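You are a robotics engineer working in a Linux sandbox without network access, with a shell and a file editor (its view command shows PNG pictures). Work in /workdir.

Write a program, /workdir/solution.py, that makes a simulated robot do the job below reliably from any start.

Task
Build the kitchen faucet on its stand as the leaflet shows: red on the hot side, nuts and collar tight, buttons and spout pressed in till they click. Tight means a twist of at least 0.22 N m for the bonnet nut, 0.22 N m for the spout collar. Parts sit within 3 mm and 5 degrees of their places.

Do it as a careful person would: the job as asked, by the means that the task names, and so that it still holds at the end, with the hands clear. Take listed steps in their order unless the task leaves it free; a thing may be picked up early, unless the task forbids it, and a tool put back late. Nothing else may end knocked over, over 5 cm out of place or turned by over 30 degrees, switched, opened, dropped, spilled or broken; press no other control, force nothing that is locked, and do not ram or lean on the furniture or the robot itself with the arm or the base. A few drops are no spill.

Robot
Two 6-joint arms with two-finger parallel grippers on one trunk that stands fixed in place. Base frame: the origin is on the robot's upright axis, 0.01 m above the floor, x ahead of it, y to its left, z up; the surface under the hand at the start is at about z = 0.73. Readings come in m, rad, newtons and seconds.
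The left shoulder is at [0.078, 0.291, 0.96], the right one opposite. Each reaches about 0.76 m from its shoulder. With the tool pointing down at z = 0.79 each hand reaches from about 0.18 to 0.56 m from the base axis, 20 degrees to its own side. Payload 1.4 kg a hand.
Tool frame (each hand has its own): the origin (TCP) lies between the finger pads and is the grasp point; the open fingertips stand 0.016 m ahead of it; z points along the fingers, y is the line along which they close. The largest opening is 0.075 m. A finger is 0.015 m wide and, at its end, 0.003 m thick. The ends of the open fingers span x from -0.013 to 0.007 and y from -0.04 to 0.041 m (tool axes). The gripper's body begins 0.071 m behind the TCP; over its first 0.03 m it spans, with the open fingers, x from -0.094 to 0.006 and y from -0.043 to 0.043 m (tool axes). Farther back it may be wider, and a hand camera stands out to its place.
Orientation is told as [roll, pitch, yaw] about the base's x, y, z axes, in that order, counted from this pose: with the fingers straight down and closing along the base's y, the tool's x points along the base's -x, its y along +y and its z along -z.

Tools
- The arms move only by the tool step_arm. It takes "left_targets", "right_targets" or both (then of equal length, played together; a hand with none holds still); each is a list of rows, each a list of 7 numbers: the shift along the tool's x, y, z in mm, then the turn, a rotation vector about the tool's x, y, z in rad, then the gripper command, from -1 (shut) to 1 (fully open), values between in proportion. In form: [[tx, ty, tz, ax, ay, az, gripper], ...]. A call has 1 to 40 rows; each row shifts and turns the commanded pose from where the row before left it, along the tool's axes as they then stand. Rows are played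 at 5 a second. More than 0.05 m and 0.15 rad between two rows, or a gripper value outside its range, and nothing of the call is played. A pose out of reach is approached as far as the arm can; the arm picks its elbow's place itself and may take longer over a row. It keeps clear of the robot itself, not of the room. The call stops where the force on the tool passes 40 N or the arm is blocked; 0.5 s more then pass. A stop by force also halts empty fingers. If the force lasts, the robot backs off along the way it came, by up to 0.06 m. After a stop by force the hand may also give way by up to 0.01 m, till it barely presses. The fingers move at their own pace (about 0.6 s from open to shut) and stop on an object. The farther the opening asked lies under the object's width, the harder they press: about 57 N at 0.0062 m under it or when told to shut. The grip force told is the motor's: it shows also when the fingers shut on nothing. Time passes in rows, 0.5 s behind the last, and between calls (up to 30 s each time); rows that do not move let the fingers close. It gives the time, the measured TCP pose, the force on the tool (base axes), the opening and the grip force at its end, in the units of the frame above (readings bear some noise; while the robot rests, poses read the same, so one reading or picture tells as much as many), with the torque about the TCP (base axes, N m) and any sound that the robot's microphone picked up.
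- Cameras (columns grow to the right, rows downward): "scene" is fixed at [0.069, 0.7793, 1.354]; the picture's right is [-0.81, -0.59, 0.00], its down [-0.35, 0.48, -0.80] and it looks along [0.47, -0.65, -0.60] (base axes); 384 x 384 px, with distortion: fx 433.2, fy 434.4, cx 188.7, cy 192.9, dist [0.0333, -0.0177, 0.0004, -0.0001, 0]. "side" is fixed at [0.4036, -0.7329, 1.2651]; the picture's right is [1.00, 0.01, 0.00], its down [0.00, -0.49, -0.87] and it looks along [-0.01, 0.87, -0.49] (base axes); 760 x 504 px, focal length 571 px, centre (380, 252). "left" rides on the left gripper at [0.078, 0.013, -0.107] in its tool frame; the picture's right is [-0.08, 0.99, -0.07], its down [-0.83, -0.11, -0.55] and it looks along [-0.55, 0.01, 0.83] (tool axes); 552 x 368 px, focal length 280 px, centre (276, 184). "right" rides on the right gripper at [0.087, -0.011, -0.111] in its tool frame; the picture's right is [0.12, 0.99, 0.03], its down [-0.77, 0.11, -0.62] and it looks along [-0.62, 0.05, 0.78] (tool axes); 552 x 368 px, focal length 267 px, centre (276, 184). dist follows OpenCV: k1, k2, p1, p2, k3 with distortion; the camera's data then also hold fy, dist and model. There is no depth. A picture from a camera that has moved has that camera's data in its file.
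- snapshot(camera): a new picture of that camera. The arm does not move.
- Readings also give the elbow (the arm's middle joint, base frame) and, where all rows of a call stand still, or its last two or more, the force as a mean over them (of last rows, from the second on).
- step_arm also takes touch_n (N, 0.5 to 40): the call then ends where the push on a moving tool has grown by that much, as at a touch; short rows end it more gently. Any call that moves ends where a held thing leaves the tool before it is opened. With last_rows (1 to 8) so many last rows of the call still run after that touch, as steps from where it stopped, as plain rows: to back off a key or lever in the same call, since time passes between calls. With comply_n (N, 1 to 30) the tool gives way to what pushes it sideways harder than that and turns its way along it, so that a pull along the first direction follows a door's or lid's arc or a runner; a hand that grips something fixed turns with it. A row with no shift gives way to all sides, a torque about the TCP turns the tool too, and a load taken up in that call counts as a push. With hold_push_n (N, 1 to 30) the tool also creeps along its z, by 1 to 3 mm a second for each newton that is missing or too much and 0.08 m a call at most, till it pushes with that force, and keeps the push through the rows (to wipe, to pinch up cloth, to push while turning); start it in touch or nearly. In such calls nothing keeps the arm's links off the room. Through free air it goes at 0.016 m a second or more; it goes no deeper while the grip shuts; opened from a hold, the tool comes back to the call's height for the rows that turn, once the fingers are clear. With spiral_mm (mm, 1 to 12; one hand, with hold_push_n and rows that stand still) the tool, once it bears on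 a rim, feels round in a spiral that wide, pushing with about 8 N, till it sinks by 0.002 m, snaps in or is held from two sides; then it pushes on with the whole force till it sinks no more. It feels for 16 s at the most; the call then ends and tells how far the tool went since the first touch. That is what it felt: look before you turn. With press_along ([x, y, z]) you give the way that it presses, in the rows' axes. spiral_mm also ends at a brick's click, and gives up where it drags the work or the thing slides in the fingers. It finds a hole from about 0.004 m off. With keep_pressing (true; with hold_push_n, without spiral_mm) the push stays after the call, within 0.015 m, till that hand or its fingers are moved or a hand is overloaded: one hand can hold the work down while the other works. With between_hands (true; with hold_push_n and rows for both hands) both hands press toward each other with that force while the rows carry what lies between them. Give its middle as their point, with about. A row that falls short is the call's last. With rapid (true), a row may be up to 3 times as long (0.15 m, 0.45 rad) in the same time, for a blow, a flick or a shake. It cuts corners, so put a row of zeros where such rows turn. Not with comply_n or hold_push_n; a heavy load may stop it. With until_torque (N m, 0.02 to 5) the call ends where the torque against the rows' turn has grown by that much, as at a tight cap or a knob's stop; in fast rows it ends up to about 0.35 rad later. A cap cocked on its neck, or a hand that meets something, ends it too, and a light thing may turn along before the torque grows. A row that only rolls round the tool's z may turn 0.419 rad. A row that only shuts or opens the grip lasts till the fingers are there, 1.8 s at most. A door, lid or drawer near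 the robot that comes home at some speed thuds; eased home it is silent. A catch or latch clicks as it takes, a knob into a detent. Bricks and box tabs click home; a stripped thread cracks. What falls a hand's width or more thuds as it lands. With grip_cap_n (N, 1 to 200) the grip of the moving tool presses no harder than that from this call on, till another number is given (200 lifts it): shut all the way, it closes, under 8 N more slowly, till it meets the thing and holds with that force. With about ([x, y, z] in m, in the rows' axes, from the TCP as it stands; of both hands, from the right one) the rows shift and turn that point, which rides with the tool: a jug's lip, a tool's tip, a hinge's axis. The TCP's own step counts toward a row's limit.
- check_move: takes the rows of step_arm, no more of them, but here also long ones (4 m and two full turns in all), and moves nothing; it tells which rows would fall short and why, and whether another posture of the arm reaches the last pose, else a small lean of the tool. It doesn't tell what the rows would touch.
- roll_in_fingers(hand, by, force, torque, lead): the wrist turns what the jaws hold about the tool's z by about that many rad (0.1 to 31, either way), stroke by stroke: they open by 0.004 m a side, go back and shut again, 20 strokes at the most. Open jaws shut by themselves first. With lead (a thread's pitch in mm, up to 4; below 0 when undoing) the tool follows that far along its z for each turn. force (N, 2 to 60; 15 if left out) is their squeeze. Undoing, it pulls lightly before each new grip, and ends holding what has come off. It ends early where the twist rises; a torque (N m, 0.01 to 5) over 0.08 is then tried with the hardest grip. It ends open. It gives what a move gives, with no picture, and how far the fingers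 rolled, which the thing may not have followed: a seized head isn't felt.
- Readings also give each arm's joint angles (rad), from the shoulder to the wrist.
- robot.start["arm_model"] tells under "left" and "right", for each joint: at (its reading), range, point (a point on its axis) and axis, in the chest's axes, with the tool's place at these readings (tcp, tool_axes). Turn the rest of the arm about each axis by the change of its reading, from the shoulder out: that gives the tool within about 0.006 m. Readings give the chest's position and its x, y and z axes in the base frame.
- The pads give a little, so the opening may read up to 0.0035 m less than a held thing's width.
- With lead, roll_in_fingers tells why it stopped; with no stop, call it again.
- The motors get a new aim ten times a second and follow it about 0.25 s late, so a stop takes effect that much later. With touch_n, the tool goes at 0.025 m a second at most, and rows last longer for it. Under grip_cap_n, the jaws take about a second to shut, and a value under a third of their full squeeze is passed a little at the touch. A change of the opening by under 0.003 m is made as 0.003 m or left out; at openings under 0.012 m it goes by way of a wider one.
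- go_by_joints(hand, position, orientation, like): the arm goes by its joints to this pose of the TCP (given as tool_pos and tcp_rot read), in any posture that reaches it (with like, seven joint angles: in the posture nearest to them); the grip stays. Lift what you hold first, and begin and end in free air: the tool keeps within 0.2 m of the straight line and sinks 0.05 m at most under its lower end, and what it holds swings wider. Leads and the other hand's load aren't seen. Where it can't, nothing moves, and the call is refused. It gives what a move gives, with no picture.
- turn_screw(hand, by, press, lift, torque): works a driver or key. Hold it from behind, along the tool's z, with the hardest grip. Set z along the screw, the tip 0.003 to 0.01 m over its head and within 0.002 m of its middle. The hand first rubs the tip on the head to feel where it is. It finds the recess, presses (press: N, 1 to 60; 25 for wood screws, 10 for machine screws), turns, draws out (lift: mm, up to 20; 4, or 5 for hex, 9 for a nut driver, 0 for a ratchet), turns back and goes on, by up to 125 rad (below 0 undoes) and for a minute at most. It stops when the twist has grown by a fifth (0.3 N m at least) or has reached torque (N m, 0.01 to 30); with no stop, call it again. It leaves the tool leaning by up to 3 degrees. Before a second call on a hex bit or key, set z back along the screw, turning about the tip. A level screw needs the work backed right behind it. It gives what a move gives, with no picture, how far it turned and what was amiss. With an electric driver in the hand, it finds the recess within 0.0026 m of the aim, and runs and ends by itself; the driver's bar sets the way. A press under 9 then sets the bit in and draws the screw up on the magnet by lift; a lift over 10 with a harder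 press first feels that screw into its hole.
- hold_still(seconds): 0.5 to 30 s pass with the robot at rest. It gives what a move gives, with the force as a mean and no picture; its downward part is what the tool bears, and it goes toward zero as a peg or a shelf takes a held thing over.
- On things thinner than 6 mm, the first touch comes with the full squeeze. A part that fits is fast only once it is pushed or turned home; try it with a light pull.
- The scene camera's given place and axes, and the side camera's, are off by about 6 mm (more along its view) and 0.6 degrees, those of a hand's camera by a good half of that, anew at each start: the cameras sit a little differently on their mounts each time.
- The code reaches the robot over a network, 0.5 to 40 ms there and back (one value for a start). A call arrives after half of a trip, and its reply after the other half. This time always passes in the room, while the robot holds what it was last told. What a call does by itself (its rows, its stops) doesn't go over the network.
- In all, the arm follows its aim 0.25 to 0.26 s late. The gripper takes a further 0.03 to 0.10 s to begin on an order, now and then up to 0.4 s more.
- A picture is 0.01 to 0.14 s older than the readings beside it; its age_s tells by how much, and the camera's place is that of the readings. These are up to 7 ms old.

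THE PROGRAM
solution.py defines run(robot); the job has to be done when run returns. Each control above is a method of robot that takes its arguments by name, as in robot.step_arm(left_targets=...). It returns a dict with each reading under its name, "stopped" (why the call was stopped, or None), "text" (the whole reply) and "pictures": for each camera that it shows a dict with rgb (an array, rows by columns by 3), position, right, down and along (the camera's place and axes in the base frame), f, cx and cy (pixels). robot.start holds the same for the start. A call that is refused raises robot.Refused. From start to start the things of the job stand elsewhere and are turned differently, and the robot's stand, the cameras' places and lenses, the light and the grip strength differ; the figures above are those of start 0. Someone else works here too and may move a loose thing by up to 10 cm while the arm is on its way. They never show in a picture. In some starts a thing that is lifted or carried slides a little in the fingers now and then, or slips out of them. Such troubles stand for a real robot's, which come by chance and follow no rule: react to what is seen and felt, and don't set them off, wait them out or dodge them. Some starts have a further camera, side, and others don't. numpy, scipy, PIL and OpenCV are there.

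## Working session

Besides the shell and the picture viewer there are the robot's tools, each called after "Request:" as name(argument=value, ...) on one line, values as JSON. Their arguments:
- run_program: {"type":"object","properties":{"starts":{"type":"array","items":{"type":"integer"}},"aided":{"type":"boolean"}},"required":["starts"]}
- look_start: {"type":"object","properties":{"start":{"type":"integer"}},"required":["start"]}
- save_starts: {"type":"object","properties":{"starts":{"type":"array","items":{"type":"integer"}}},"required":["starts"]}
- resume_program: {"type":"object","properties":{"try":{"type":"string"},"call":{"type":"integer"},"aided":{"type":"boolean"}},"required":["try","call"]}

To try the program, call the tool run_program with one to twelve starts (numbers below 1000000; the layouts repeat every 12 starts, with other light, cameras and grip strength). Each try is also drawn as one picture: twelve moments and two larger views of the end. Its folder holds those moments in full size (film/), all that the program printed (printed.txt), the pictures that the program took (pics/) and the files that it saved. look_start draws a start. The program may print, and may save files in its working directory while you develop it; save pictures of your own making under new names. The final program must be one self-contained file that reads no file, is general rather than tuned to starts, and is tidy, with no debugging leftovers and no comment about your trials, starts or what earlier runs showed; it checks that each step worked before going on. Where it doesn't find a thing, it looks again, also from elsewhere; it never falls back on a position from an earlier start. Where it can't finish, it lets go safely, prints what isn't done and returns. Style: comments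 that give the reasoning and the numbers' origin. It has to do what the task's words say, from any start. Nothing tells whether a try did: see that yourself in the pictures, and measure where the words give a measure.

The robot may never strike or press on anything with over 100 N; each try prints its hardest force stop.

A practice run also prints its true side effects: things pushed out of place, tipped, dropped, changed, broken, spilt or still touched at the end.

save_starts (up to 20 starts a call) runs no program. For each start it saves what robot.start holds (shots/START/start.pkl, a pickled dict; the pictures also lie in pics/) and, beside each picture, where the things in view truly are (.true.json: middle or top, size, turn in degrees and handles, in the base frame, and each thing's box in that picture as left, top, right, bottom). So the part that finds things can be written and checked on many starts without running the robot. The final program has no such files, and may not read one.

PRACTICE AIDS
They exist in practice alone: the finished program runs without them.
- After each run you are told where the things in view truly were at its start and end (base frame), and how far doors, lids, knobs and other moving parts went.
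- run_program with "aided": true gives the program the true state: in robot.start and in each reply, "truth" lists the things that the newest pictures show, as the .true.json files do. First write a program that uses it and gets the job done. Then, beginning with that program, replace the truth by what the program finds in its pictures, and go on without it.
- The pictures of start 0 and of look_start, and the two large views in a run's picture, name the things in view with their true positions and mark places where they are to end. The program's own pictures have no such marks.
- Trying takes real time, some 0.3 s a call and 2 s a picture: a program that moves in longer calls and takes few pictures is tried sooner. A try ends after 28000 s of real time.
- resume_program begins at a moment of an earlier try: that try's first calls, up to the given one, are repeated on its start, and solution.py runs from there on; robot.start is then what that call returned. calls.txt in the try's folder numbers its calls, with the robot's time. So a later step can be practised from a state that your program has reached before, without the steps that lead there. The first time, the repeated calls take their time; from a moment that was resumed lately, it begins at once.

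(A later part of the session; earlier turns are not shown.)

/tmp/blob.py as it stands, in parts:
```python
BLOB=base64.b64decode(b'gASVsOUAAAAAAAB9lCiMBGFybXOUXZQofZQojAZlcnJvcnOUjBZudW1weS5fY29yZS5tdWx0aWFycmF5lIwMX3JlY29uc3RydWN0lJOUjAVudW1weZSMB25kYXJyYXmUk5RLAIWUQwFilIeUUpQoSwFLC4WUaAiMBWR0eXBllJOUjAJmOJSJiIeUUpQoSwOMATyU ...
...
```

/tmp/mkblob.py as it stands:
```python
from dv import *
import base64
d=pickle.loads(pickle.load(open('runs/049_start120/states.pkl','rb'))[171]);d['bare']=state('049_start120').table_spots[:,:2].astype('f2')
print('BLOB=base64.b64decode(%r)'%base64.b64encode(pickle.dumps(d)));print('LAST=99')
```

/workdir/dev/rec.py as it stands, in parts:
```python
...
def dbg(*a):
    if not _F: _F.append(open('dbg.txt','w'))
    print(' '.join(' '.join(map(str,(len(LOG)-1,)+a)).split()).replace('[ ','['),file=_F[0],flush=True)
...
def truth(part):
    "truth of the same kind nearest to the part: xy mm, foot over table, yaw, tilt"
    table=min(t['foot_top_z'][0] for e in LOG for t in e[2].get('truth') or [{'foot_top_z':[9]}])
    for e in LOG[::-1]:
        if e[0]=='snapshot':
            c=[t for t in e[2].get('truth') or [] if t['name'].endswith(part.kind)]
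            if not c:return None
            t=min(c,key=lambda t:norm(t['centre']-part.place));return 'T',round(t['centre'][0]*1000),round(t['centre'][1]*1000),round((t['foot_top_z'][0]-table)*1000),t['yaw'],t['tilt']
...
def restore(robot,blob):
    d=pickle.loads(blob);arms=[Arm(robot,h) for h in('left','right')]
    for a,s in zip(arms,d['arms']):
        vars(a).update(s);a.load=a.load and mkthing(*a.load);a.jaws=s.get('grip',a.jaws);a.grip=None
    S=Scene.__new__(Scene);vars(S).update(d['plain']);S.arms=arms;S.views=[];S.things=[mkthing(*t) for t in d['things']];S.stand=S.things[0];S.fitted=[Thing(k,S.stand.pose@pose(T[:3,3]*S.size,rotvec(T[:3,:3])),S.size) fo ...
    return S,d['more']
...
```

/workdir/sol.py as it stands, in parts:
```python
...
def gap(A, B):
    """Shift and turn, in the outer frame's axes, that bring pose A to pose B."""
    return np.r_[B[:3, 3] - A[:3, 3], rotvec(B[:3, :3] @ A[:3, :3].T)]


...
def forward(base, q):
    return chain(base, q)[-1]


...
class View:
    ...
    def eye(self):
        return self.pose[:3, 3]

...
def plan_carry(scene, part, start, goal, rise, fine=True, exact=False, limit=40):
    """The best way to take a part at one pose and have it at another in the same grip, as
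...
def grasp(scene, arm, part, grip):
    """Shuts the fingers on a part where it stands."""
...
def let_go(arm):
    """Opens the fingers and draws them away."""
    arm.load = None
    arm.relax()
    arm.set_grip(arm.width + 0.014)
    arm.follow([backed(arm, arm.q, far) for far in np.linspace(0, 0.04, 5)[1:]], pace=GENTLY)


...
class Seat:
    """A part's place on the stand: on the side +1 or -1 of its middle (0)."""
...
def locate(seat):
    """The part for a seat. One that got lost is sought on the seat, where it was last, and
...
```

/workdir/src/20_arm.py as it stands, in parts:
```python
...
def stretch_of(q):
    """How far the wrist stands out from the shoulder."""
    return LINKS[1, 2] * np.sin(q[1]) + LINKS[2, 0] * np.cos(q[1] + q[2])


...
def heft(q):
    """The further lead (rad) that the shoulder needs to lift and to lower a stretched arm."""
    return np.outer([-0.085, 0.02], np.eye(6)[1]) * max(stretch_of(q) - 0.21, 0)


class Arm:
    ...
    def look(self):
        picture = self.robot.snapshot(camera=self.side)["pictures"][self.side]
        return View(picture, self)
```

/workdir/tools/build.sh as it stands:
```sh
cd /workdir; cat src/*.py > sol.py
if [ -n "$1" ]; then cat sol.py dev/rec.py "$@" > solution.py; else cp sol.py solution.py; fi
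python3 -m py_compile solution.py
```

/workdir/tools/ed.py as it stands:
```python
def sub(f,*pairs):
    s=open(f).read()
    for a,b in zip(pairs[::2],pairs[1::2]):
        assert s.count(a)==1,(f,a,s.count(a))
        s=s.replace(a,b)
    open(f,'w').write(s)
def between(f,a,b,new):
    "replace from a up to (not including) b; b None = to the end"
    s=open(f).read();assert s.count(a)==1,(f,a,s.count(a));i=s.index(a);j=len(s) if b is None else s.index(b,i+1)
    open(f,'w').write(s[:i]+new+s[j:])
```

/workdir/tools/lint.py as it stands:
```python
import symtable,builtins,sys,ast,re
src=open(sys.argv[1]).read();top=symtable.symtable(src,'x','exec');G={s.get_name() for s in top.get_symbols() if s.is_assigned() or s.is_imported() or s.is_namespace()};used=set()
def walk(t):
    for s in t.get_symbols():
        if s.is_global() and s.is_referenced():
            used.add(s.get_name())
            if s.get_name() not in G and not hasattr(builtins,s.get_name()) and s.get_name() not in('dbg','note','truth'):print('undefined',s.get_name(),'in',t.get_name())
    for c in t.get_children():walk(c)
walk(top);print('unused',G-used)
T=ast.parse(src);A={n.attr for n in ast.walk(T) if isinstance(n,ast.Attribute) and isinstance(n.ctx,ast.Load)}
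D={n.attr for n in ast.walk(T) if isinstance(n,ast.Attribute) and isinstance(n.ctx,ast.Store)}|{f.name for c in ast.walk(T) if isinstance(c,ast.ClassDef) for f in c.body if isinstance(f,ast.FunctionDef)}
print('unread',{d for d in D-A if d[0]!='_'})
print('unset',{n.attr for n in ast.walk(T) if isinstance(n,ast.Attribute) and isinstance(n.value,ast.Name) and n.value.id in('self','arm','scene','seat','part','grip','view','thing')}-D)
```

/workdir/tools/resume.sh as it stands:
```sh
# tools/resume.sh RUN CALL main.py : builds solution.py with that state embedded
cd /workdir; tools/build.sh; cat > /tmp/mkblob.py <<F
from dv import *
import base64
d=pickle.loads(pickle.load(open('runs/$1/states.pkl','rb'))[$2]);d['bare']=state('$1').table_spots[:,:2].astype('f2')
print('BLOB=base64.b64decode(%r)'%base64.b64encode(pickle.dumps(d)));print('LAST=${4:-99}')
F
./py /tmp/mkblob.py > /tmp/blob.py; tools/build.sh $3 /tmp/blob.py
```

```bash
cd /workdir; cat src/80_hand.py
```

```text
# ---------------------------------------------------------------------------------------------
# Taking parts and setting them down
# ---------------------------------------------------------------------------------------------

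def gauge(sideways, height, lean, yaw):
    """Takes a miss (shift, turn) to shares of the mm and degrees that are allowed."""
    return inv(np.sqrt(spread(sideways, height, lean, yaw)))


def within(gauge, miss):
    return np.abs(gauge @ miss).max() < 1


def steer(arm, point, miss, gauge):
    """Nudges those joints that promise to leave least of a miss at a point; each joint that
    moves adds its scatter."""
    J, miss, options = gauge @ jacobian(arm.base, arm.q, point), gauge @ miss, []
    for used in list(product((0, 1), repeat=6))[1:]:
        A = J * used
        change = np.linalg.solve(A.T @ A + np.eye(6) / 0.1 ** 2, A.T @ miss)
        scatter = norm(A.T) * (0.7 * SCATTER + 0.1 * np.abs(change))
        options.append((norm(np.r_[A @ change - miss, scatter]), change))
    return arm.nudge(min(options, key=FIRST)[1])


def settle(arm, goal, gauge, tries=8):
    """Corrects by the readings until the tool is at a pose. False if it is held back."""
    for _ in range(tries):
        miss = gap(arm.tool, goal)
        if within(gauge, miss):
            break
        if not steer(arm, goal[:3, 3], miss, gauge):
            return False
    return within(gauge / 2.5, gap(arm.tool, goal))


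def slipping(tool, part, shift, turn, roll):
    """The covariance of a held part's pose: between the pads it can only slide and swivel
    (by so many mm and degrees), or roll about its own axis."""
    x, y, z = tool[:3, :3].T
    modes = np.array([np.r_[x * shift * MM, 0, 0, 0], np.r_[z * shift * MM, 0, 0, 0],
                      carried(part.place - tool[:3, 3]) @ np.r_[0, 0, 0, y * np.radians(turn)],
                      np.r_[0, 0, 0, part.pose[:3, 2] * np.radians(roll)]])
    droop = 0.3 + 12 * abs((part.place - tool[:3, 3]) @ y)  # a part held by its end
    return modes.T @ modes + spread(0.4, 1.5 * droop, droop, droop)


SURE_MERIT = 0.45  # close up, a fit with less may be a false one


def sight_loose(scene, arm, part, doubt):
    """Looks at a part on the table and puts it where it is seen. One fit finds it from no more
    than about 3 mm off, so there are several, from starts across the line of sight."""
    view, others, held_up = arm.look(), scene.screens(part), scene.support(part)
    least = LEAST_MERIT[part.kind]
    unsure, fits = spread(2, 2, 0.3 + (part.fallen or part.kind == "spout"), doubt), []
    level = part.pose if part.fallen else pose(part.place, UP * yaw_of(part.pose))
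    # Seen from the side, the block's edge passes for the spout's flange.
    surely = 3 if held_up and part.kind == "spout" else doubt - 2
    for step in sorted(product(range(-3, 4), repeat=2), key=norm):
        if norm(step) > surely and max(fits, key=FIRST)[0] > max(SURE_MERIT, least):
            break
        seen = part.at(pose(view.pose[:3, :2] @ step * 3.5 * MM) @ level)
        block = [under.at(lifted(seen.pose, -2 * MM)) for under in held_up if under.kind == "block"]
        merit = fit(seen, [view], unsure, others + block)
        if part.colour and not has_colour(seen, [view], others):
            merit *= 0.7
        fits.append((merit - 0.01 * norm(step), merit, seen))
    merit, seen = max(fits, key=FIRST)[1:]
    # A cartridge's lugs tell its turn, but not in a level view, nor from within the valve body.
    if part.kind == "cartridge" and unit(view.eye - seen.middle)[2] > 0.3 \
            and seen.place[2] < scene.table + 0.02:
        merit = fit_loose(seen, [view], spread(0.7, 0.7, 0.2, 4), others)
    dbg('  loose', part, f'{merit:.2f}', gap(part.pose, seen.pose) * 1000); note(view, seen)
    if merit < 0.85 * least:
        scene.lose(part)
        raise Trouble(f"the {part} is not where it was")
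    change, part.pose = gap(part.pose, seen.pose), seen.pose
    if abs(change[5]) > 0.4:
        raise Trouble(f"the {part} is turned another way")


def sight_held(arm, view, others):
    """Finds the held part in a view, where it was in the fingers or where it has slid to."""
    part, hold, tips = arm.load, arm.hold, pose(0.7 * FINGERTIP[0])
    part.pose = view.tool @ hold
    merit = best = fit(part, [view], slipping(view.tool, part, 0.7, 0.4, 1.5), others)
    slips = [(k * 0.15, 0) for k in range(-6, 7)] + [(0, k * 4 * MM) for k in (-3, -2, -1, 1, 2, 3)]
    for swivel, shift in slips if merit < SURE_MERIT else [(0, 0)]:
        slid = part.at(view.tool @ tips @ spin(1, swivel) @ inv(tips) @ hold @ pose(UP * shift))
        merit_slid = fit(slid, [view], slipping(view.tool, slid, 3, 4, 5), others)
        if merit_slid - 0.06 - 0.1 * abs(swivel) > best:
            dbg('  SLID', f'{merit:.2f} {merit_slid:.2f}', gap(part.pose, slid.pose) * 1000)
            merit, best = merit_slid, merit_slid - 0.06 - 0.1 * abs(swivel)
            part.pose, arm.hold = slid.pose, inv(view.tool) @ slid.pose
    return merit


def sight_grip(arm):
    """Finds out how the load really lies in the fingers."""
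    view, part = arm.look(), arm.load
    part.pose = view.tool @ arm.hold
    merit = fit(part, [view], slipping(view.tool, part, 1.2, 0.7, 5))
    dbg('  held', f'{merit:.2f}', gap(arm.hold, inv(view.tool) @ part.pose) * 1000); note(view, part)
    arm.hold = inv(view.tool) @ part.pose
    sight_held(arm, view, ())


# The pace of fingers that pass close by a part. The wrist follows later than the shoulder, so at
# full pace they would swing out by up to a centimetre.
GENTLY = 0.12


def grasp(scene, arm, part, grip):
    """Shuts the fingers on a part where it stands."""
    tool, opening = best_turn(scene, arm, part, part.pose, grip, draw_out(scene, part))[1:]
    planned = inv(grip.tool)
    part.pose, arm.grip = tool @ planned, grip

    def short_by(distance):
        return grip.backed(part.pose @ grip.tool, distance)

    scene.failed_tools.append(tool)  # until it has worked
    arm.set_grip(opening, wait=False)
    travel(scene, arm, backed(arm, inverse(arm.base, tool), 0.045))
    sight_loose(scene, arm, part, 4)
    down = False
    for higher in np.array([0, 0.5, 1, 1.5]) * MM:
        if not down:  # at first, and again if a finger has come down on the part or the table
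            arm.follow(arm.line(short_by(0.025)), pace=GENTLY)
            settle(arm, short_by(0.025), gauge(2, 8, 2, 2), 4)
            arm.follow(arm.line(short_by(3 * MM + higher)), pace=GENTLY)
        down = settle(arm, short_by(higher), gauge(1.5, 1.5, 1.5, 1.5), 5)
        sight_loose(scene, arm, part, 2)
        miss = gap(arm.tool, short_by(higher))
        dbg('  pick miss', miss * 1000)
        if within(gauge(2, 2, 2, 4), miss):
            break
    if not within(gauge(5, 5, 5, 10), miss):
        raise Trouble(f"the hand does not get to the {part}")
    hold = inv(arm.tool) @ part.pose
    scene.things.remove(part)
    arm.set_grip(0, grip_cap_n=200)
    dbg('  width', arm.width, grip.width)
    if abs(arm.width - grip.width) > 5 * MM:
        raise Trouble(f"the fingers shut to {arm.width / MM:.0f} mm on the {part}")
    # The pads centre the part and set it square to themselves.
    arm.hold = moved(planned, gap(planned, hold) * [1, 0, 1, 0, 1, 0])
    arm.load, arm.load_width = part, arm.width
    scene.failed_tools.pop()


def pick_up(scene, arm, part, grip):
    """Lifts a part. The hand strays by some millimetres as it rises, so it edges away from
    what stands near, unless the part has to come out of a holder."""
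    grasp(scene, arm, part, grip)
    start, aside = arm.tool, 0.012 * (part.kind not in ("cartridge", "plate", "spout"))
    goals = np.array([pose([x, y, draw_out(scene, part)]) @ start
                      for x, y in product((0, -aside, aside), repeat=2)])
    q = inverse(arm.base, goals)
    rooms = [min(room_along(scene, arm, each[None])[0], 0.015) if arm.slack(each) > 0 else -1
             for each in q]
    goal = goals[np.argmax(rooms)]
    for _ in range(3):
        if goal[2, 3] - arm.tool[2, 3] > 0.012:
            arm.follow(arm.line(goal), pace=0.3)
    dbg('  lift', gap(start, goal)[:3] * 1000, gap(start, arm.tool)[:3] * 1000)
    if goal[2, 3] - arm.tool[2, 3] > 0.03:
        arm.follow(arm.line(start), pace=0.3)
        scene.things.append(part)
        let_go(arm)
        scene.failed_tools.append(start)
        raise Trouble(f"the {part} jams in its holder")
    sight_grip(arm)


def hover(scene, arm, goal, rise, exact):
    """Carries the load to so far over a pose; returns the tool's pose down there."""
    as_held = copy(arm.grip)
    as_held.tool = inv(arm.hold)
    for grip in (arm.grip, as_held):
        tool = best_turn(scene, arm, arm.load, goal, grip, rise, exact)[1]
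        if tool is not None:
            tool = tool @ inv(grip.tool) @ as_held.tool
            if arm.slack(inverse(arm.base, lifted(tool, rise))) > -0.05:
                travel(scene, arm, inverse(arm.base, lifted(tool, rise)))
                return tool
    raise Trouble(f"the {arm.side} hand cannot bring the {arm.load} there")


def set_down(scene, arm, goal, exact=False):
    """Lowers the load to a place, and 5 mm more, by which the heights may be off."""
    part, tool = arm.load, hover(scene, arm, goal, 0.03, exact)
    arm.follow(arm.line(lifted(tool, 10 * MM)), pace=0.5)
    settle(arm, lifted(tool, 10 * MM), gauge(3, 6, 1.5, 1.5), 4)
    arm.follow(arm.line(lifted(arm.tool, tool[2, 3] - arm.tool[2, 3] - 5 * MM)), pace=0.1)
    part.pose = arm.tool @ arm.hold
    if not part.fallen:
        part.pose = pose([*part.place[:2], goal[2, 3]], UP * yaw_of(part.pose))
    let_go(arm)
    scene.things.append(part)


def backed(arm, q, distance):
    """A posture with the open hand that far back on its way to a grip."""
    return (withdrawn if arm.grip and arm.grip.away[2] == -1 else raised)(arm, q, distance)


def let_go(arm):
    """Opens the fingers and draws them away."""
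    arm.load = None
    arm.relax()
    arm.set_grip(arm.width + 0.014)
    arm.follow([backed(arm, arm.q, far) for far in np.linspace(0, 0.04, 5)[1:]], pace=GENTLY)


def slide(scene, arm, part, tool, shift):
    """Presses the shut fingertips on a part and draws it over the table. They go a little
    behind its middle, or it would tip over its leading edge."""
    to_tool = tool[:3, 3] - part.place - 3.5 * MM * unit(shift)

    def over(height):
        return pose(part.place + to_tool - tool[:3, 3] + UP * height) @ tool

    arm.grip = None
    scene.failed_tools.append(tool)  # until it has worked
    arm.set_grip(0, wait=False)
    travel(scene, arm, raised(arm, inverse(arm.base, tool), 0.035))
    for doubt in (4, 2, 2):
        sight_loose(scene, arm, part, doubt)
        if doubt > 2:
            arm.follow(arm.line(over(7 * MM)))
        settle(arm, over(4 * MM), gauge(1.5, 3, 3, 3), 4)
    goal = over(-2 * MM)
    press = arm.effort(arm.q, -UP * 4)
    arm.follow(arm.line(goal), pace=0.1, lead=press)
    pull = arm.effort(arm.q, 2 * unit(shift))
    arm.follow(arm.line(pose(shift) @ goal), pace=0.08, lead=press + pull)
    slid = (arm.tool - goal)[:3, 3] * [1, 1, 0]
    arm.follow([raised(arm, arm.q, height) for height in (0.01, 0.02, 0.03)], pace=0.5)
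    part.pose = pose(slid) @ part.pose
    dbg('SLIDE', shift * 1000, slid * 1000)
    sight_loose(scene, arm, part, 5)
    scene.failed_tools.pop()


def swivel(scene, arm, spout, grip, turn):
    """Turns the spout where it stands."""
    place = spout.place
    grasp(scene, arm, spout, grip)
    upright = pose((arm.tool @ arm.hold)[:3, 3])
    arm.follow([q for q in inverse(arm.base, upright @ spin(2, np.linspace(0, turn, 9)[1:])
                                   @ inv(upright) @ arm.tool) if arm.slack(q) > -0.1], pace=0.4)
    spout.pose = pose(place, UP * yaw_of(arm.tool @ arm.hold))
    scene.things.append(spout)
    let_go(arm)
```

```bash
cd /workdir; PYTHONPATH=tools python3 - <<'E'
from ed import *
sub('src/20_arm.py','''    """The further lead (rad) that the shoulder needs to lift and to lower a stretched arm."""
    return np.outer([-0.085, 0.02], np.eye(6)[1]) * max(stretch_of(q) - 0.21, 0)
''','''    """The further lead (rad) that the shoulder needs to lift and to lower the arm. Its friction
    goes with the load: a stretched arm needs more, a folded one less."""
    beyond = max(stretch_of(q) - 0.21, -0.12)
    return np.outer([-0.085, 0.02] if beyond > 0 else [-0.07, 0.07], np.eye(6)[1]) * beyond
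''')
E
cat > dev/m12.py <<'E'
def main(robot):
    S,more=restore(robot,BLOB);seat=Seat(S,'nut',None,more['hot']);part=locate(seat)
    cost,arm,grip=plan_carry(S,part,part.pose,seat.pose,seat.rise,True,limit=60)
    F=arm.follow
    def follow(*legs,**k):
        F(*legs,**k);dbg('   follow end miss',gap(arm.tool,forward(arm.base,legs[-1][-1]))*1000,(legs[-1][-1]-arm.q)*1000,'stretch',stretch_of(arm.q))
    arm.follow=follow
    for k in range(3):
        grasp(S,arm,part,grip)
        arm.look();dbg('GRASPED',arm.width,truth(part))
        S.things.append(part);let_go(arm)
        arm.look();dbg('LET GO',truth(part))
E
tools/resume.sh 049_start120 171 dev/m12.py
```

```text
(no output)
```

Request:
resume_program(try="049_start120", call=171, aided=true)

```text
start 120: the program ran to its end; ended at 418 s after 49 calls; force stops 0; side effects: none; picture: runs/055_start120/film.png
truly, at the start (base frame, m): deck plate middle [0.59, 0.141, 0.748], turned -79.0 degrees; hot cartridge middle [0.317, 0.412, 0.761], turned 73.0 degrees; trim bell middle [0.548, -0.077, 0.747], turned -118.0 degrees; faucet lever middle [0.342, 0.079, 0.738], turned 149.0 degrees; cold cartridge middle [0.525, 0.473, 0.761], turned -48.0 degrees; trim bell middle [0.397, -0.263, 0.747], turned 13.0 degrees; faucet lever middle [0.37, -0.053, 0.738], turned 108.0 degrees; bonnet nut middle [0.229, 0.372, 0.739], turned -168.0 degrees; hot button middle [0.532, 0.294, 0.736], turned -15.0 degrees; bonnet nut middle [0.386, 0.131, 0.739], turned -21.0 degrees; cold button middle [0.486, 0.432, 0.736], turned -110.0 degrees; spout collar middle [0.408, 0.361, 0.743], turned -81.0 degrees; gooseneck spout middle [0.637, -0.205, 0.821], turned -173.0 degrees
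truly, at the end (base frame, m): deck plate middle [0.477, 0.142, 0.778], turned -83.0 degrees; hot cartridge middle [0.463, 0.243, 0.809], turned 99.0 degrees; trim bell middle [0.548, -0.077, 0.747], turned -118.0 degrees; faucet lever middle [0.342, 0.079, 0.738], turned 149.0 degrees; cold cartridge middle [0.489, 0.041, 0.809], turned -82.0 degrees; trim bell middle [0.397, -0.263, 0.747], turned 13.0 degrees; faucet lever middle [0.37, -0.053, 0.738], turned 108.0 degrees; bonnet nut middle [0.227, 0.371, 0.739], turned -169.0 degrees; hot button middle [0.532, 0.294, 0.736], turned -15.0 degrees; bonnet nut middle [0.386, 0.131, 0.739], turned -21.0 degrees; cold button middle [0.486, 0.432, 0.736], turned -110.0 degrees; spout collar middle [0.408, 0.361, 0.743], turned -81.0 degrees; gooseneck spout middle [0.637, -0.205, 0.821], turned -173.0 degrees
```

```bash
cd /workdir; cut -c1-220 runs/055_start120/printed.txt
```

```text
(no output)
```

```bash
cd /workdir; ls runs/055_start120; cat tools/t.sh; cut -c1-220 runs/055_start120/log.txt
```

```text
calls.txt
dbg.txt
film
film.png
log.pkl
pics
printed.txt
solution.py
states.pkl
cd /workdir; for r in "$@"; do echo "== $r"; grep "TROUBLE\|STATE\|RELAY\|FREE\|MAKE\|SLID\|SEARCH\|real s\|Traceback\|>>\|TURN" runs/$r/dbg.txt | grep -v "heard: snap'\]\|torque grew\|twist" | sed "s/Traceback.*\(File.*File.*\)/TB \1/; s/[~^]//g; s/STATE {'n': \([0-9]*\).*/#\1/; s/step_arm //" | cut -c1-${W:-170} | awk '/#[0-9]+$/{printf "%s ",$0;next}{print}'; donecut: runs/055_start120/log.txt: No such file or directory
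```

```bash
cd /workdir; cut -c1-220 runs/055_start120/dbg.txt
```

```text
1 travel left ((0, 0), (0, 11), (11, 9)) 0 [30. 15.4]
2 follow end miss [2.9 0.4 1.2 3.5 -4.3 6.1] [-3.5 2.4 -8.8 0.6 2.4 9.5] stretch 0.12120726680342045
3 loose nut 0.65 [1.4 2. -1.7 2.7 -0.5 0.2]
4 follow end miss [2.9 -0.3 2.1 2.4 -10.8 -8.1] [-5.1 -10.5 -2.1 1.8 -0.6 -3. ] stretch 0.1211008824967916
6 follow end miss [3.7 0.7 2.2 1.9 -9.3 -2.4] [-0.9 -7.7 -7.7 6. -0.6 -1.6] stretch 0.11681513021440178
11 loose nut 0.73 [0.8 -0.5 -1.1 -0.3 3.1 0.5]
11 pick miss [1.8 -0. -0. 1.3 3.1 1.7]
12 width 0.0378 0.03791642034108777
13 GRASPED 0.0378 ('T', 228, 372, 0, -169.0, 0)
16 follow end miss [-0.5 -0.4 1.2 -0.1 0.4 -0.3] [-1.4 -6.8 -0.2 7.4 0. 1.1] stretch 0.12276787791550486
17 LET GO ('T', 228, 372, 0, -169.0, 0)
18 travel left ((0, 0), (0, 9), (9, 9)) 0 [15.5 17.4]
19 follow end miss [-0.1 -0.6 0.3 -0.4 2.4 -7.1] [-3.4 -0.7 -1.1 4.6 0.1 -3.7] stretch 0.12560060801834722
20 loose nut 0.67 [-1.8 -0.2 1.1 1.6 -3.9 2.6]
21 follow end miss [2.3 0.9 1.9 2.4 -6.4 2.7] [1.1 -5.6 -6.1 4.8 0.8 1.6] stretch 0.11867732276660872
23 follow end miss [3.2 -0.1 1.1 0.9 -9.3 -3.1] [-3.6 -4.2 -4.2 -0.8 -1.5 0.5] stretch 0.11624002328137219
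26 loose nut 0.74 [-0. -0.1 -1.1 1.3 4.2 0.9]
26 pick miss [0.3 -0.5 -1.7 1.2 5.5 0.7]
27 width 0.0378 0.03791642034108777
28 GRASPED 0.0378 ('T', 227, 372, 0, -169.0, 0)
31 follow end miss [0.4 1.3 1.1 0.8 -3.1 5. ] [6.2 -4.6 -2.1 3.6 0. -1.2] stretch 0.12171533602429671
32 LET GO ('T', 227, 372, 0, -169.0, 0)
33 travel left ((0, 0), (0, 9), (9, 9)) 0 [14.5 15.8]
34 follow end miss [0.7 0.3 0.7 4.1 -1.7 -5.3] [-2.8 -2.4 -0.9 0.9 3.5 -2.6] stretch 0.12385545336683172
35 loose nut 0.65 [-0.8 -0.3 1. -3.2 -3.7 -0. ]
36 follow end miss [2.6 1.3 1.7 1.7 -2.9 6.4] [2.7 -0.5 -10.9 7.9 1. 3.7] stretch 0.11676705343974886
38 follow end miss [3.8 0.9 1.4 1.4 -10.3 -2.2] [0.7 -4.1 -6.7 0.6 -1.3 -2.9] stretch 0.11497771568909027
40 loose nut 0.75 [0.7 -0.6 -1.3 0.9 4.8 0.1]
40 pick miss [2.2 -0.3 -0.1 0.7 1.5 -1.2]
43 loose nut 0.73 [-0.1 0.9 0.3 2.4 -2. -0.1]
43 pick miss [0.1 0.9 0.6 -2.4 5.4 1.3]
44 width 0.0378 0.03791642034108777
45 GRASPED 0.0378 ('T', 227, 371, 0, -169.0, 0)
48 follow end miss [-0.5 -0.4 1.1 0.3 -0.8 -0.3] [-1.4 -7.5 1.4 5.1 0.1 1.1] stretch 0.12142630265122958
49 LET GO ('T', 227, 371, 0, -169.0, 0)
49 real s 63
```

```bash
cd /workdir; PYTHONPATH=tools python3 - <<'E'
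from ed import *
sub('src/80_hand.py','''# The pace of fingers that pass close by a part. The wrist follows later than the shoulder, so at
# full pace they would swing out by up to a centimetre.
GENTLY = 0.12
''','''GENTLY = 0.12  # the pace of fingers that pass close by a part: about 6 mm a row
''')
E
python3 tools/final.py && python3 tools/lint.py final.py; cp final.py solution.py; diff solution.py runs/052_start145/solution.py; wc -l solution.py
```

```text
unused {'run'}
unread set()
unset set()
190,193c190,191
<     """The further lead (rad) that the shoulder needs to lift and to lower the arm. Its friction
<     goes with the load: a stretched arm needs more, a folded one less."""
<     beyond = max(stretch_of(q) - 0.21, -0.12)
<     return np.outer([-0.085, 0.02] if beyond > 0 else [-0.07, 0.07], np.eye(6)[1]) * beyond
---
>     """The further lead (rad) that the shoulder needs to lift and to lower a stretched arm."""
>     return np.outer([-0.085, 0.02], np.eye(6)[1]) * max(stretch_of(q) - 0.21, 0)
2079,2081d2076
< GENTLY = 0.12  # the pace of fingers that pass close by a part: about 6 mm a row
< 
< 
2098c2093
<             arm.follow(arm.line(short_by(0.025)), pace=GENTLY)
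---
>             arm.follow(arm.line(short_by(0.025)))
2100c2095
<             arm.follow(arm.line(short_by(3 * MM + higher)), pace=GENTLY)
---
>             arm.follow(arm.line(short_by(3 * MM + higher)))
2179c2174
<     arm.follow([backed(arm, arm.q, far) for far in np.linspace(0, 0.04, 5)[1:]], pace=GENTLY)
---
>     arm.follow([backed(arm, arm.q, far) for far in np.linspace(0, 0.04, 5)[1:]], pace=0.5)
2841 solution.py
```

Request:
run_program(starts=[138,139,141,143,144])

```text
start 138: the program ran to its end; ended at 2079 s after 1151 calls; force stops 0; side effects: none; picture: runs/056_start138/film.png
truly, at the start (base frame, m): deck plate middle [0.603, 0.185, 0.75], turned -83.0 degrees; hot cartridge middle [0.498, 0.54, 0.761], turned -74.0 degrees; trim bell middle [0.593, -0.006, 0.748], turned -61.0 degrees; faucet lever middle [0.527, -0.088, 0.74], turned 110.0 degrees; cold cartridge middle [0.353, 0.611, 0.761], turned 47.0 degrees; trim bell middle [0.409, 0.004, 0.748], turned 49.0 degrees; faucet lever middle [0.447, -0.288, 0.74], turned -91.0 degrees; bonnet nut middle [0.506, 0.349, 0.741], turned 167.0 degrees; hot button middle [0.554, 0.126, 0.738], turned 56.0 degrees; bonnet nut middle [0.355, 0.338, 0.741], turned 152.0 degrees; cold button middle [0.277, 0.36, 0.738], turned -150.0 degrees; spout collar middle [0.627, 0.562, 0.745], turned -63.0 degrees; gooseneck spout middle [0.573, -0.187, 0.818], turned 176.0 degrees
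truly, at the end (base frame, m): deck plate middle [0.482, 0.187, 0.778], turned -94.0 degrees; hot cartridge middle [0.49, 0.283, 0.806], turned -95.0 degrees; trim bell middle [0.476, 0.093, 0.799], turned -35.0 degrees; faucet lever middle [0.492, 0.307, 0.821], turned 85.0 degrees; cold cartridge middle [0.477, 0.093, 0.806], turned -93.0 degrees; trim bell middle [0.489, 0.283, 0.799], turned 101.0 degrees; faucet lever middle [0.447, -0.288, 0.74], turned -91.0 degrees; bonnet nut middle [0.49, 0.283, 0.796], turned 126.0 degrees; hot button middle [0.554, 0.126, 0.738], turned 56.0 degrees; bonnet nut middle [0.477, 0.093, 0.796], turned -47.0 degrees; cold button middle [0.277, 0.36, 0.738], turned -150.0 degrees; spout collar middle [0.484, 0.188, 0.795], turned 11.0 degrees; gooseneck spout middle [0.573, -0.187, 0.818], turned 176.0 degrees
The nut is tight at 0.46 N m.
The nut is tight at 0.69 N m.
The collar is tight at 0.81 N m.
Stopped, since it does not go home. Not fitted: lever, lever, red button, blue button, spout.

start 139: the program ran to its end; ended at 1783 s after 928 calls; force stops 0; side effects: none; picture: runs/056_start139/film.png
truly, at the start (base frame, m): deck plate middle [0.642, 0.163, 0.748], turned -106.0 degrees; hot cartridge middle [0.305, 0.312, 0.761], turned 32.0 degrees; trim bell middle [0.403, -0.267, 0.747], turned -63.0 degrees; faucet lever middle [0.484, -0.065, 0.738], turned -160.0 degrees; cold cartridge middle [0.417, 0.324, 0.761], turned -42.0 degrees; trim bell middle [0.713, -0.056, 0.747], turned -67.0 degrees; faucet lever middle [0.427, 0.136, 0.738], turned -99.0 degrees; bonnet nut middle [0.507, 0.425, 0.739], turned 148.0 degrees; hot button middle [0.536, 0.507, 0.736], turned 69.0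 degrees; bonnet nut middle [0.408, 0.391, 0.739], turned -39.0 degrees; cold button middle [0.677, 0.365, 0.736], turned 146.0 degrees; spout collar middle [0.362, 0.2, 0.743], turned 5.0 degrees; gooseneck spout middle [0.603, -0.183, 0.821], turned 176.0 degrees
truly, at the end (base frame, m): deck plate middle [0.514, 0.189, 0.778], turned -94.0 degrees; hot cartridge middle [0.522, 0.29, 0.809], turned 85.0 degrees; trim bell middle [0.507, 0.088, 0.801], turned 6.0 degrees; faucet lever middle [0.506, 0.063, 0.826], turned -94.0 degrees; cold cartridge middle [0.508, 0.088, 0.809], turned -94.0 degrees; trim bell middle [0.521, 0.289, 0.801], turned 6.0 degrees; faucet lever middle [0.524, 0.316, 0.826], turned 85.0 degrees; bonnet nut middle [0.522, 0.29, 0.798], turned -53.0 degrees; hot button middle [0.522, 0.29, 0.84], turned 65.0 degrees; bonnet nut middle [0.508, 0.089, 0.798], turned 105.0 degrees; cold button middle [0.508, 0.088, 0.84], turned 98.0 degrees; spout collar middle [0.515, 0.19, 0.797], turned -177.0 degrees; gooseneck spout middle [0.462, 0.194, 0.873], turned -95.0 degrees
The nut is tight at 0.49 N m.
The nut is tight at 0.54 N m.
The collar is tight at 1.04 N m.
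Heard: snap.
Heard: snap.
Heard: snap.
The faucet is built.

start 141: the program ran to its end; ended at 1787 s after 923 calls; force stops 0; side effects: none; picture: runs/056_start141/film.png
truly, at the start (base frame, m): deck plate middle [0.568, 0.212, 0.755], turned -68.0 degrees; hot cartridge middle [0.351, 0.159, 0.766], turned -27.0 degrees; trim bell middle [0.668, -0.101, 0.753], turned -179.0 degrees; faucet lever middle [0.355, -0.13, 0.745], turned 175.0 degrees; cold cartridge middle [0.512, 0.357, 0.766], turned 135.0 degrees; trim bell middle [0.505, -0.02, 0.753], turned 15.0 degrees; faucet lever middle [0.293, 0.062, 0.745], turned 148.0 degrees; bonnet nut middle [0.657, 0.495, 0.746], turned 137.0 degrees; hot button middle [0.359, 0.283, 0.743], turned -88.0 degrees; bonnet nut middle [0.287, 0.276, 0.746], turned -135.0 degrees; cold button middle [0.439, 0.441, 0.743], turned -74.0 degrees; spout collar middle [0.384, 0.38, 0.75], turned -108.0 degrees; gooseneck spout middle [0.621, -0.147, 0.824], turned -171.0 degrees
truly, at the end (base frame, m): deck plate middle [0.447, 0.2, 0.783], turned -81.0 degrees; hot cartridge middle [0.434, 0.293, 0.811], turned -82.0 degrees; trim bell middle [0.463, 0.104, 0.804], turned -111.0 degrees; faucet lever middle [0.467, 0.081, 0.828], turned -80.0 degrees; cold cartridge middle [0.464, 0.104, 0.811], turned 100.0 degrees; trim bell middle [0.433, 0.293, 0.804], turned 40.0 degrees; faucet lever middle [0.43, 0.317, 0.828], turned 98.0 degrees; bonnet nut middle [0.464, 0.104, 0.801], turned 46.0 degrees; hot button middle [0.434, 0.293, 0.841], turned -33.0 degrees; bonnet nut middle [0.434, 0.293, 0.801], turned -132.0 degrees; cold button middle [0.464, 0.104, 0.841], turned -140.0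 degrees; spout collar middle [0.449, 0.199, 0.801], turned 117.0 degrees; gooseneck spout middle [0.399, 0.191, 0.872], turned -82.0 degrees
The nut is tight at 0.58 N m.
The nut is tight at 0.71 N m.
The collar is tight at 0.74 N m.
Heard: snap.
Heard: snap.
Heard: snap.
The faucet is built.

start 143: the program ran to its end; ended at 1880 s after 911 calls; force stops 0; side effects: none; picture: runs/056_start143/film.png
truly, at the start (base frame, m): deck plate middle [0.593, 0.295, 0.751], turned -97.0 degrees; hot cartridge middle [0.532, 0.381, 0.763], turned -81.0 degrees; trim bell middle [0.356, -0.093, 0.75], turned -153.0 degrees; faucet lever middle [0.356, -0.002, 0.741], turned -149.0 degrees; cold cartridge middle [0.304, 0.286, 0.763], turned -144.0 degrees; trim bell middle [0.481, -0.211, 0.75], turned -178.0 degrees; faucet lever middle [0.605, 0.091, 0.741], turned -147.0 degrees; bonnet nut middle [0.467, 0.632, 0.742], turned 49.0 degrees; hot button middle [0.354, 0.387, 0.739], turned 9.0 degrees; bonnet nut middle [0.483, 0.546, 0.742], turned 44.0 degrees; cold button middle [0.635, 0.53, 0.739], turned 125.0 degrees; spout collar middle [0.431, 0.487, 0.746], turned -3.0 degrees; gooseneck spout middle [0.61, -0.094, 0.822], turned -176.0 degrees
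truly, at the end (base frame, m): deck plate middle [0.467, 0.262, 0.78], turned -86.0 degrees; hot cartridge middle [0.461, 0.361, 0.809], turned -86.0 degrees; trim bell middle [0.461, 0.36, 0.802], turned -97.0 degrees; faucet lever middle [0.477, 0.141, 0.826], turned -86.0 degrees; cold cartridge middle [0.475, 0.165, 0.809], turned -86.0 degrees; trim bell middle [0.475, 0.166, 0.802], turned -135.0 degrees; faucet lever middle [0.459, 0.385, 0.826], turned 93.0 degrees; bonnet nut middle [0.461, 0.361, 0.799], turned -63.0 degrees; hot button middle [0.461, 0.361, 0.84], turned 27.0 degrees; bonnet nut middle [0.476, 0.165, 0.799], turned -67.0 degrees; cold button middle [0.475, 0.165, 0.84], turned -5.0 degrees; spout collar middle [0.468, 0.263, 0.798], turned -86.0 degrees; gooseneck spout middle [0.417, 0.259, 0.872], turned -86.0 degrees
The nut is tight at 0.77 N m.
Trying again, since the nut is not where it was.
The nut is tight at 0.81 N m.
The collar is tight at 0.76 N m.
Trying again, since stopped in row 5 (left hand): the held thing left the tool; the commanded pose is now the measured one.
Heard: snap.
Heard: snap.
Heard: snap.
The faucet is built.

start 144: the simulator could not run this start; take another
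```

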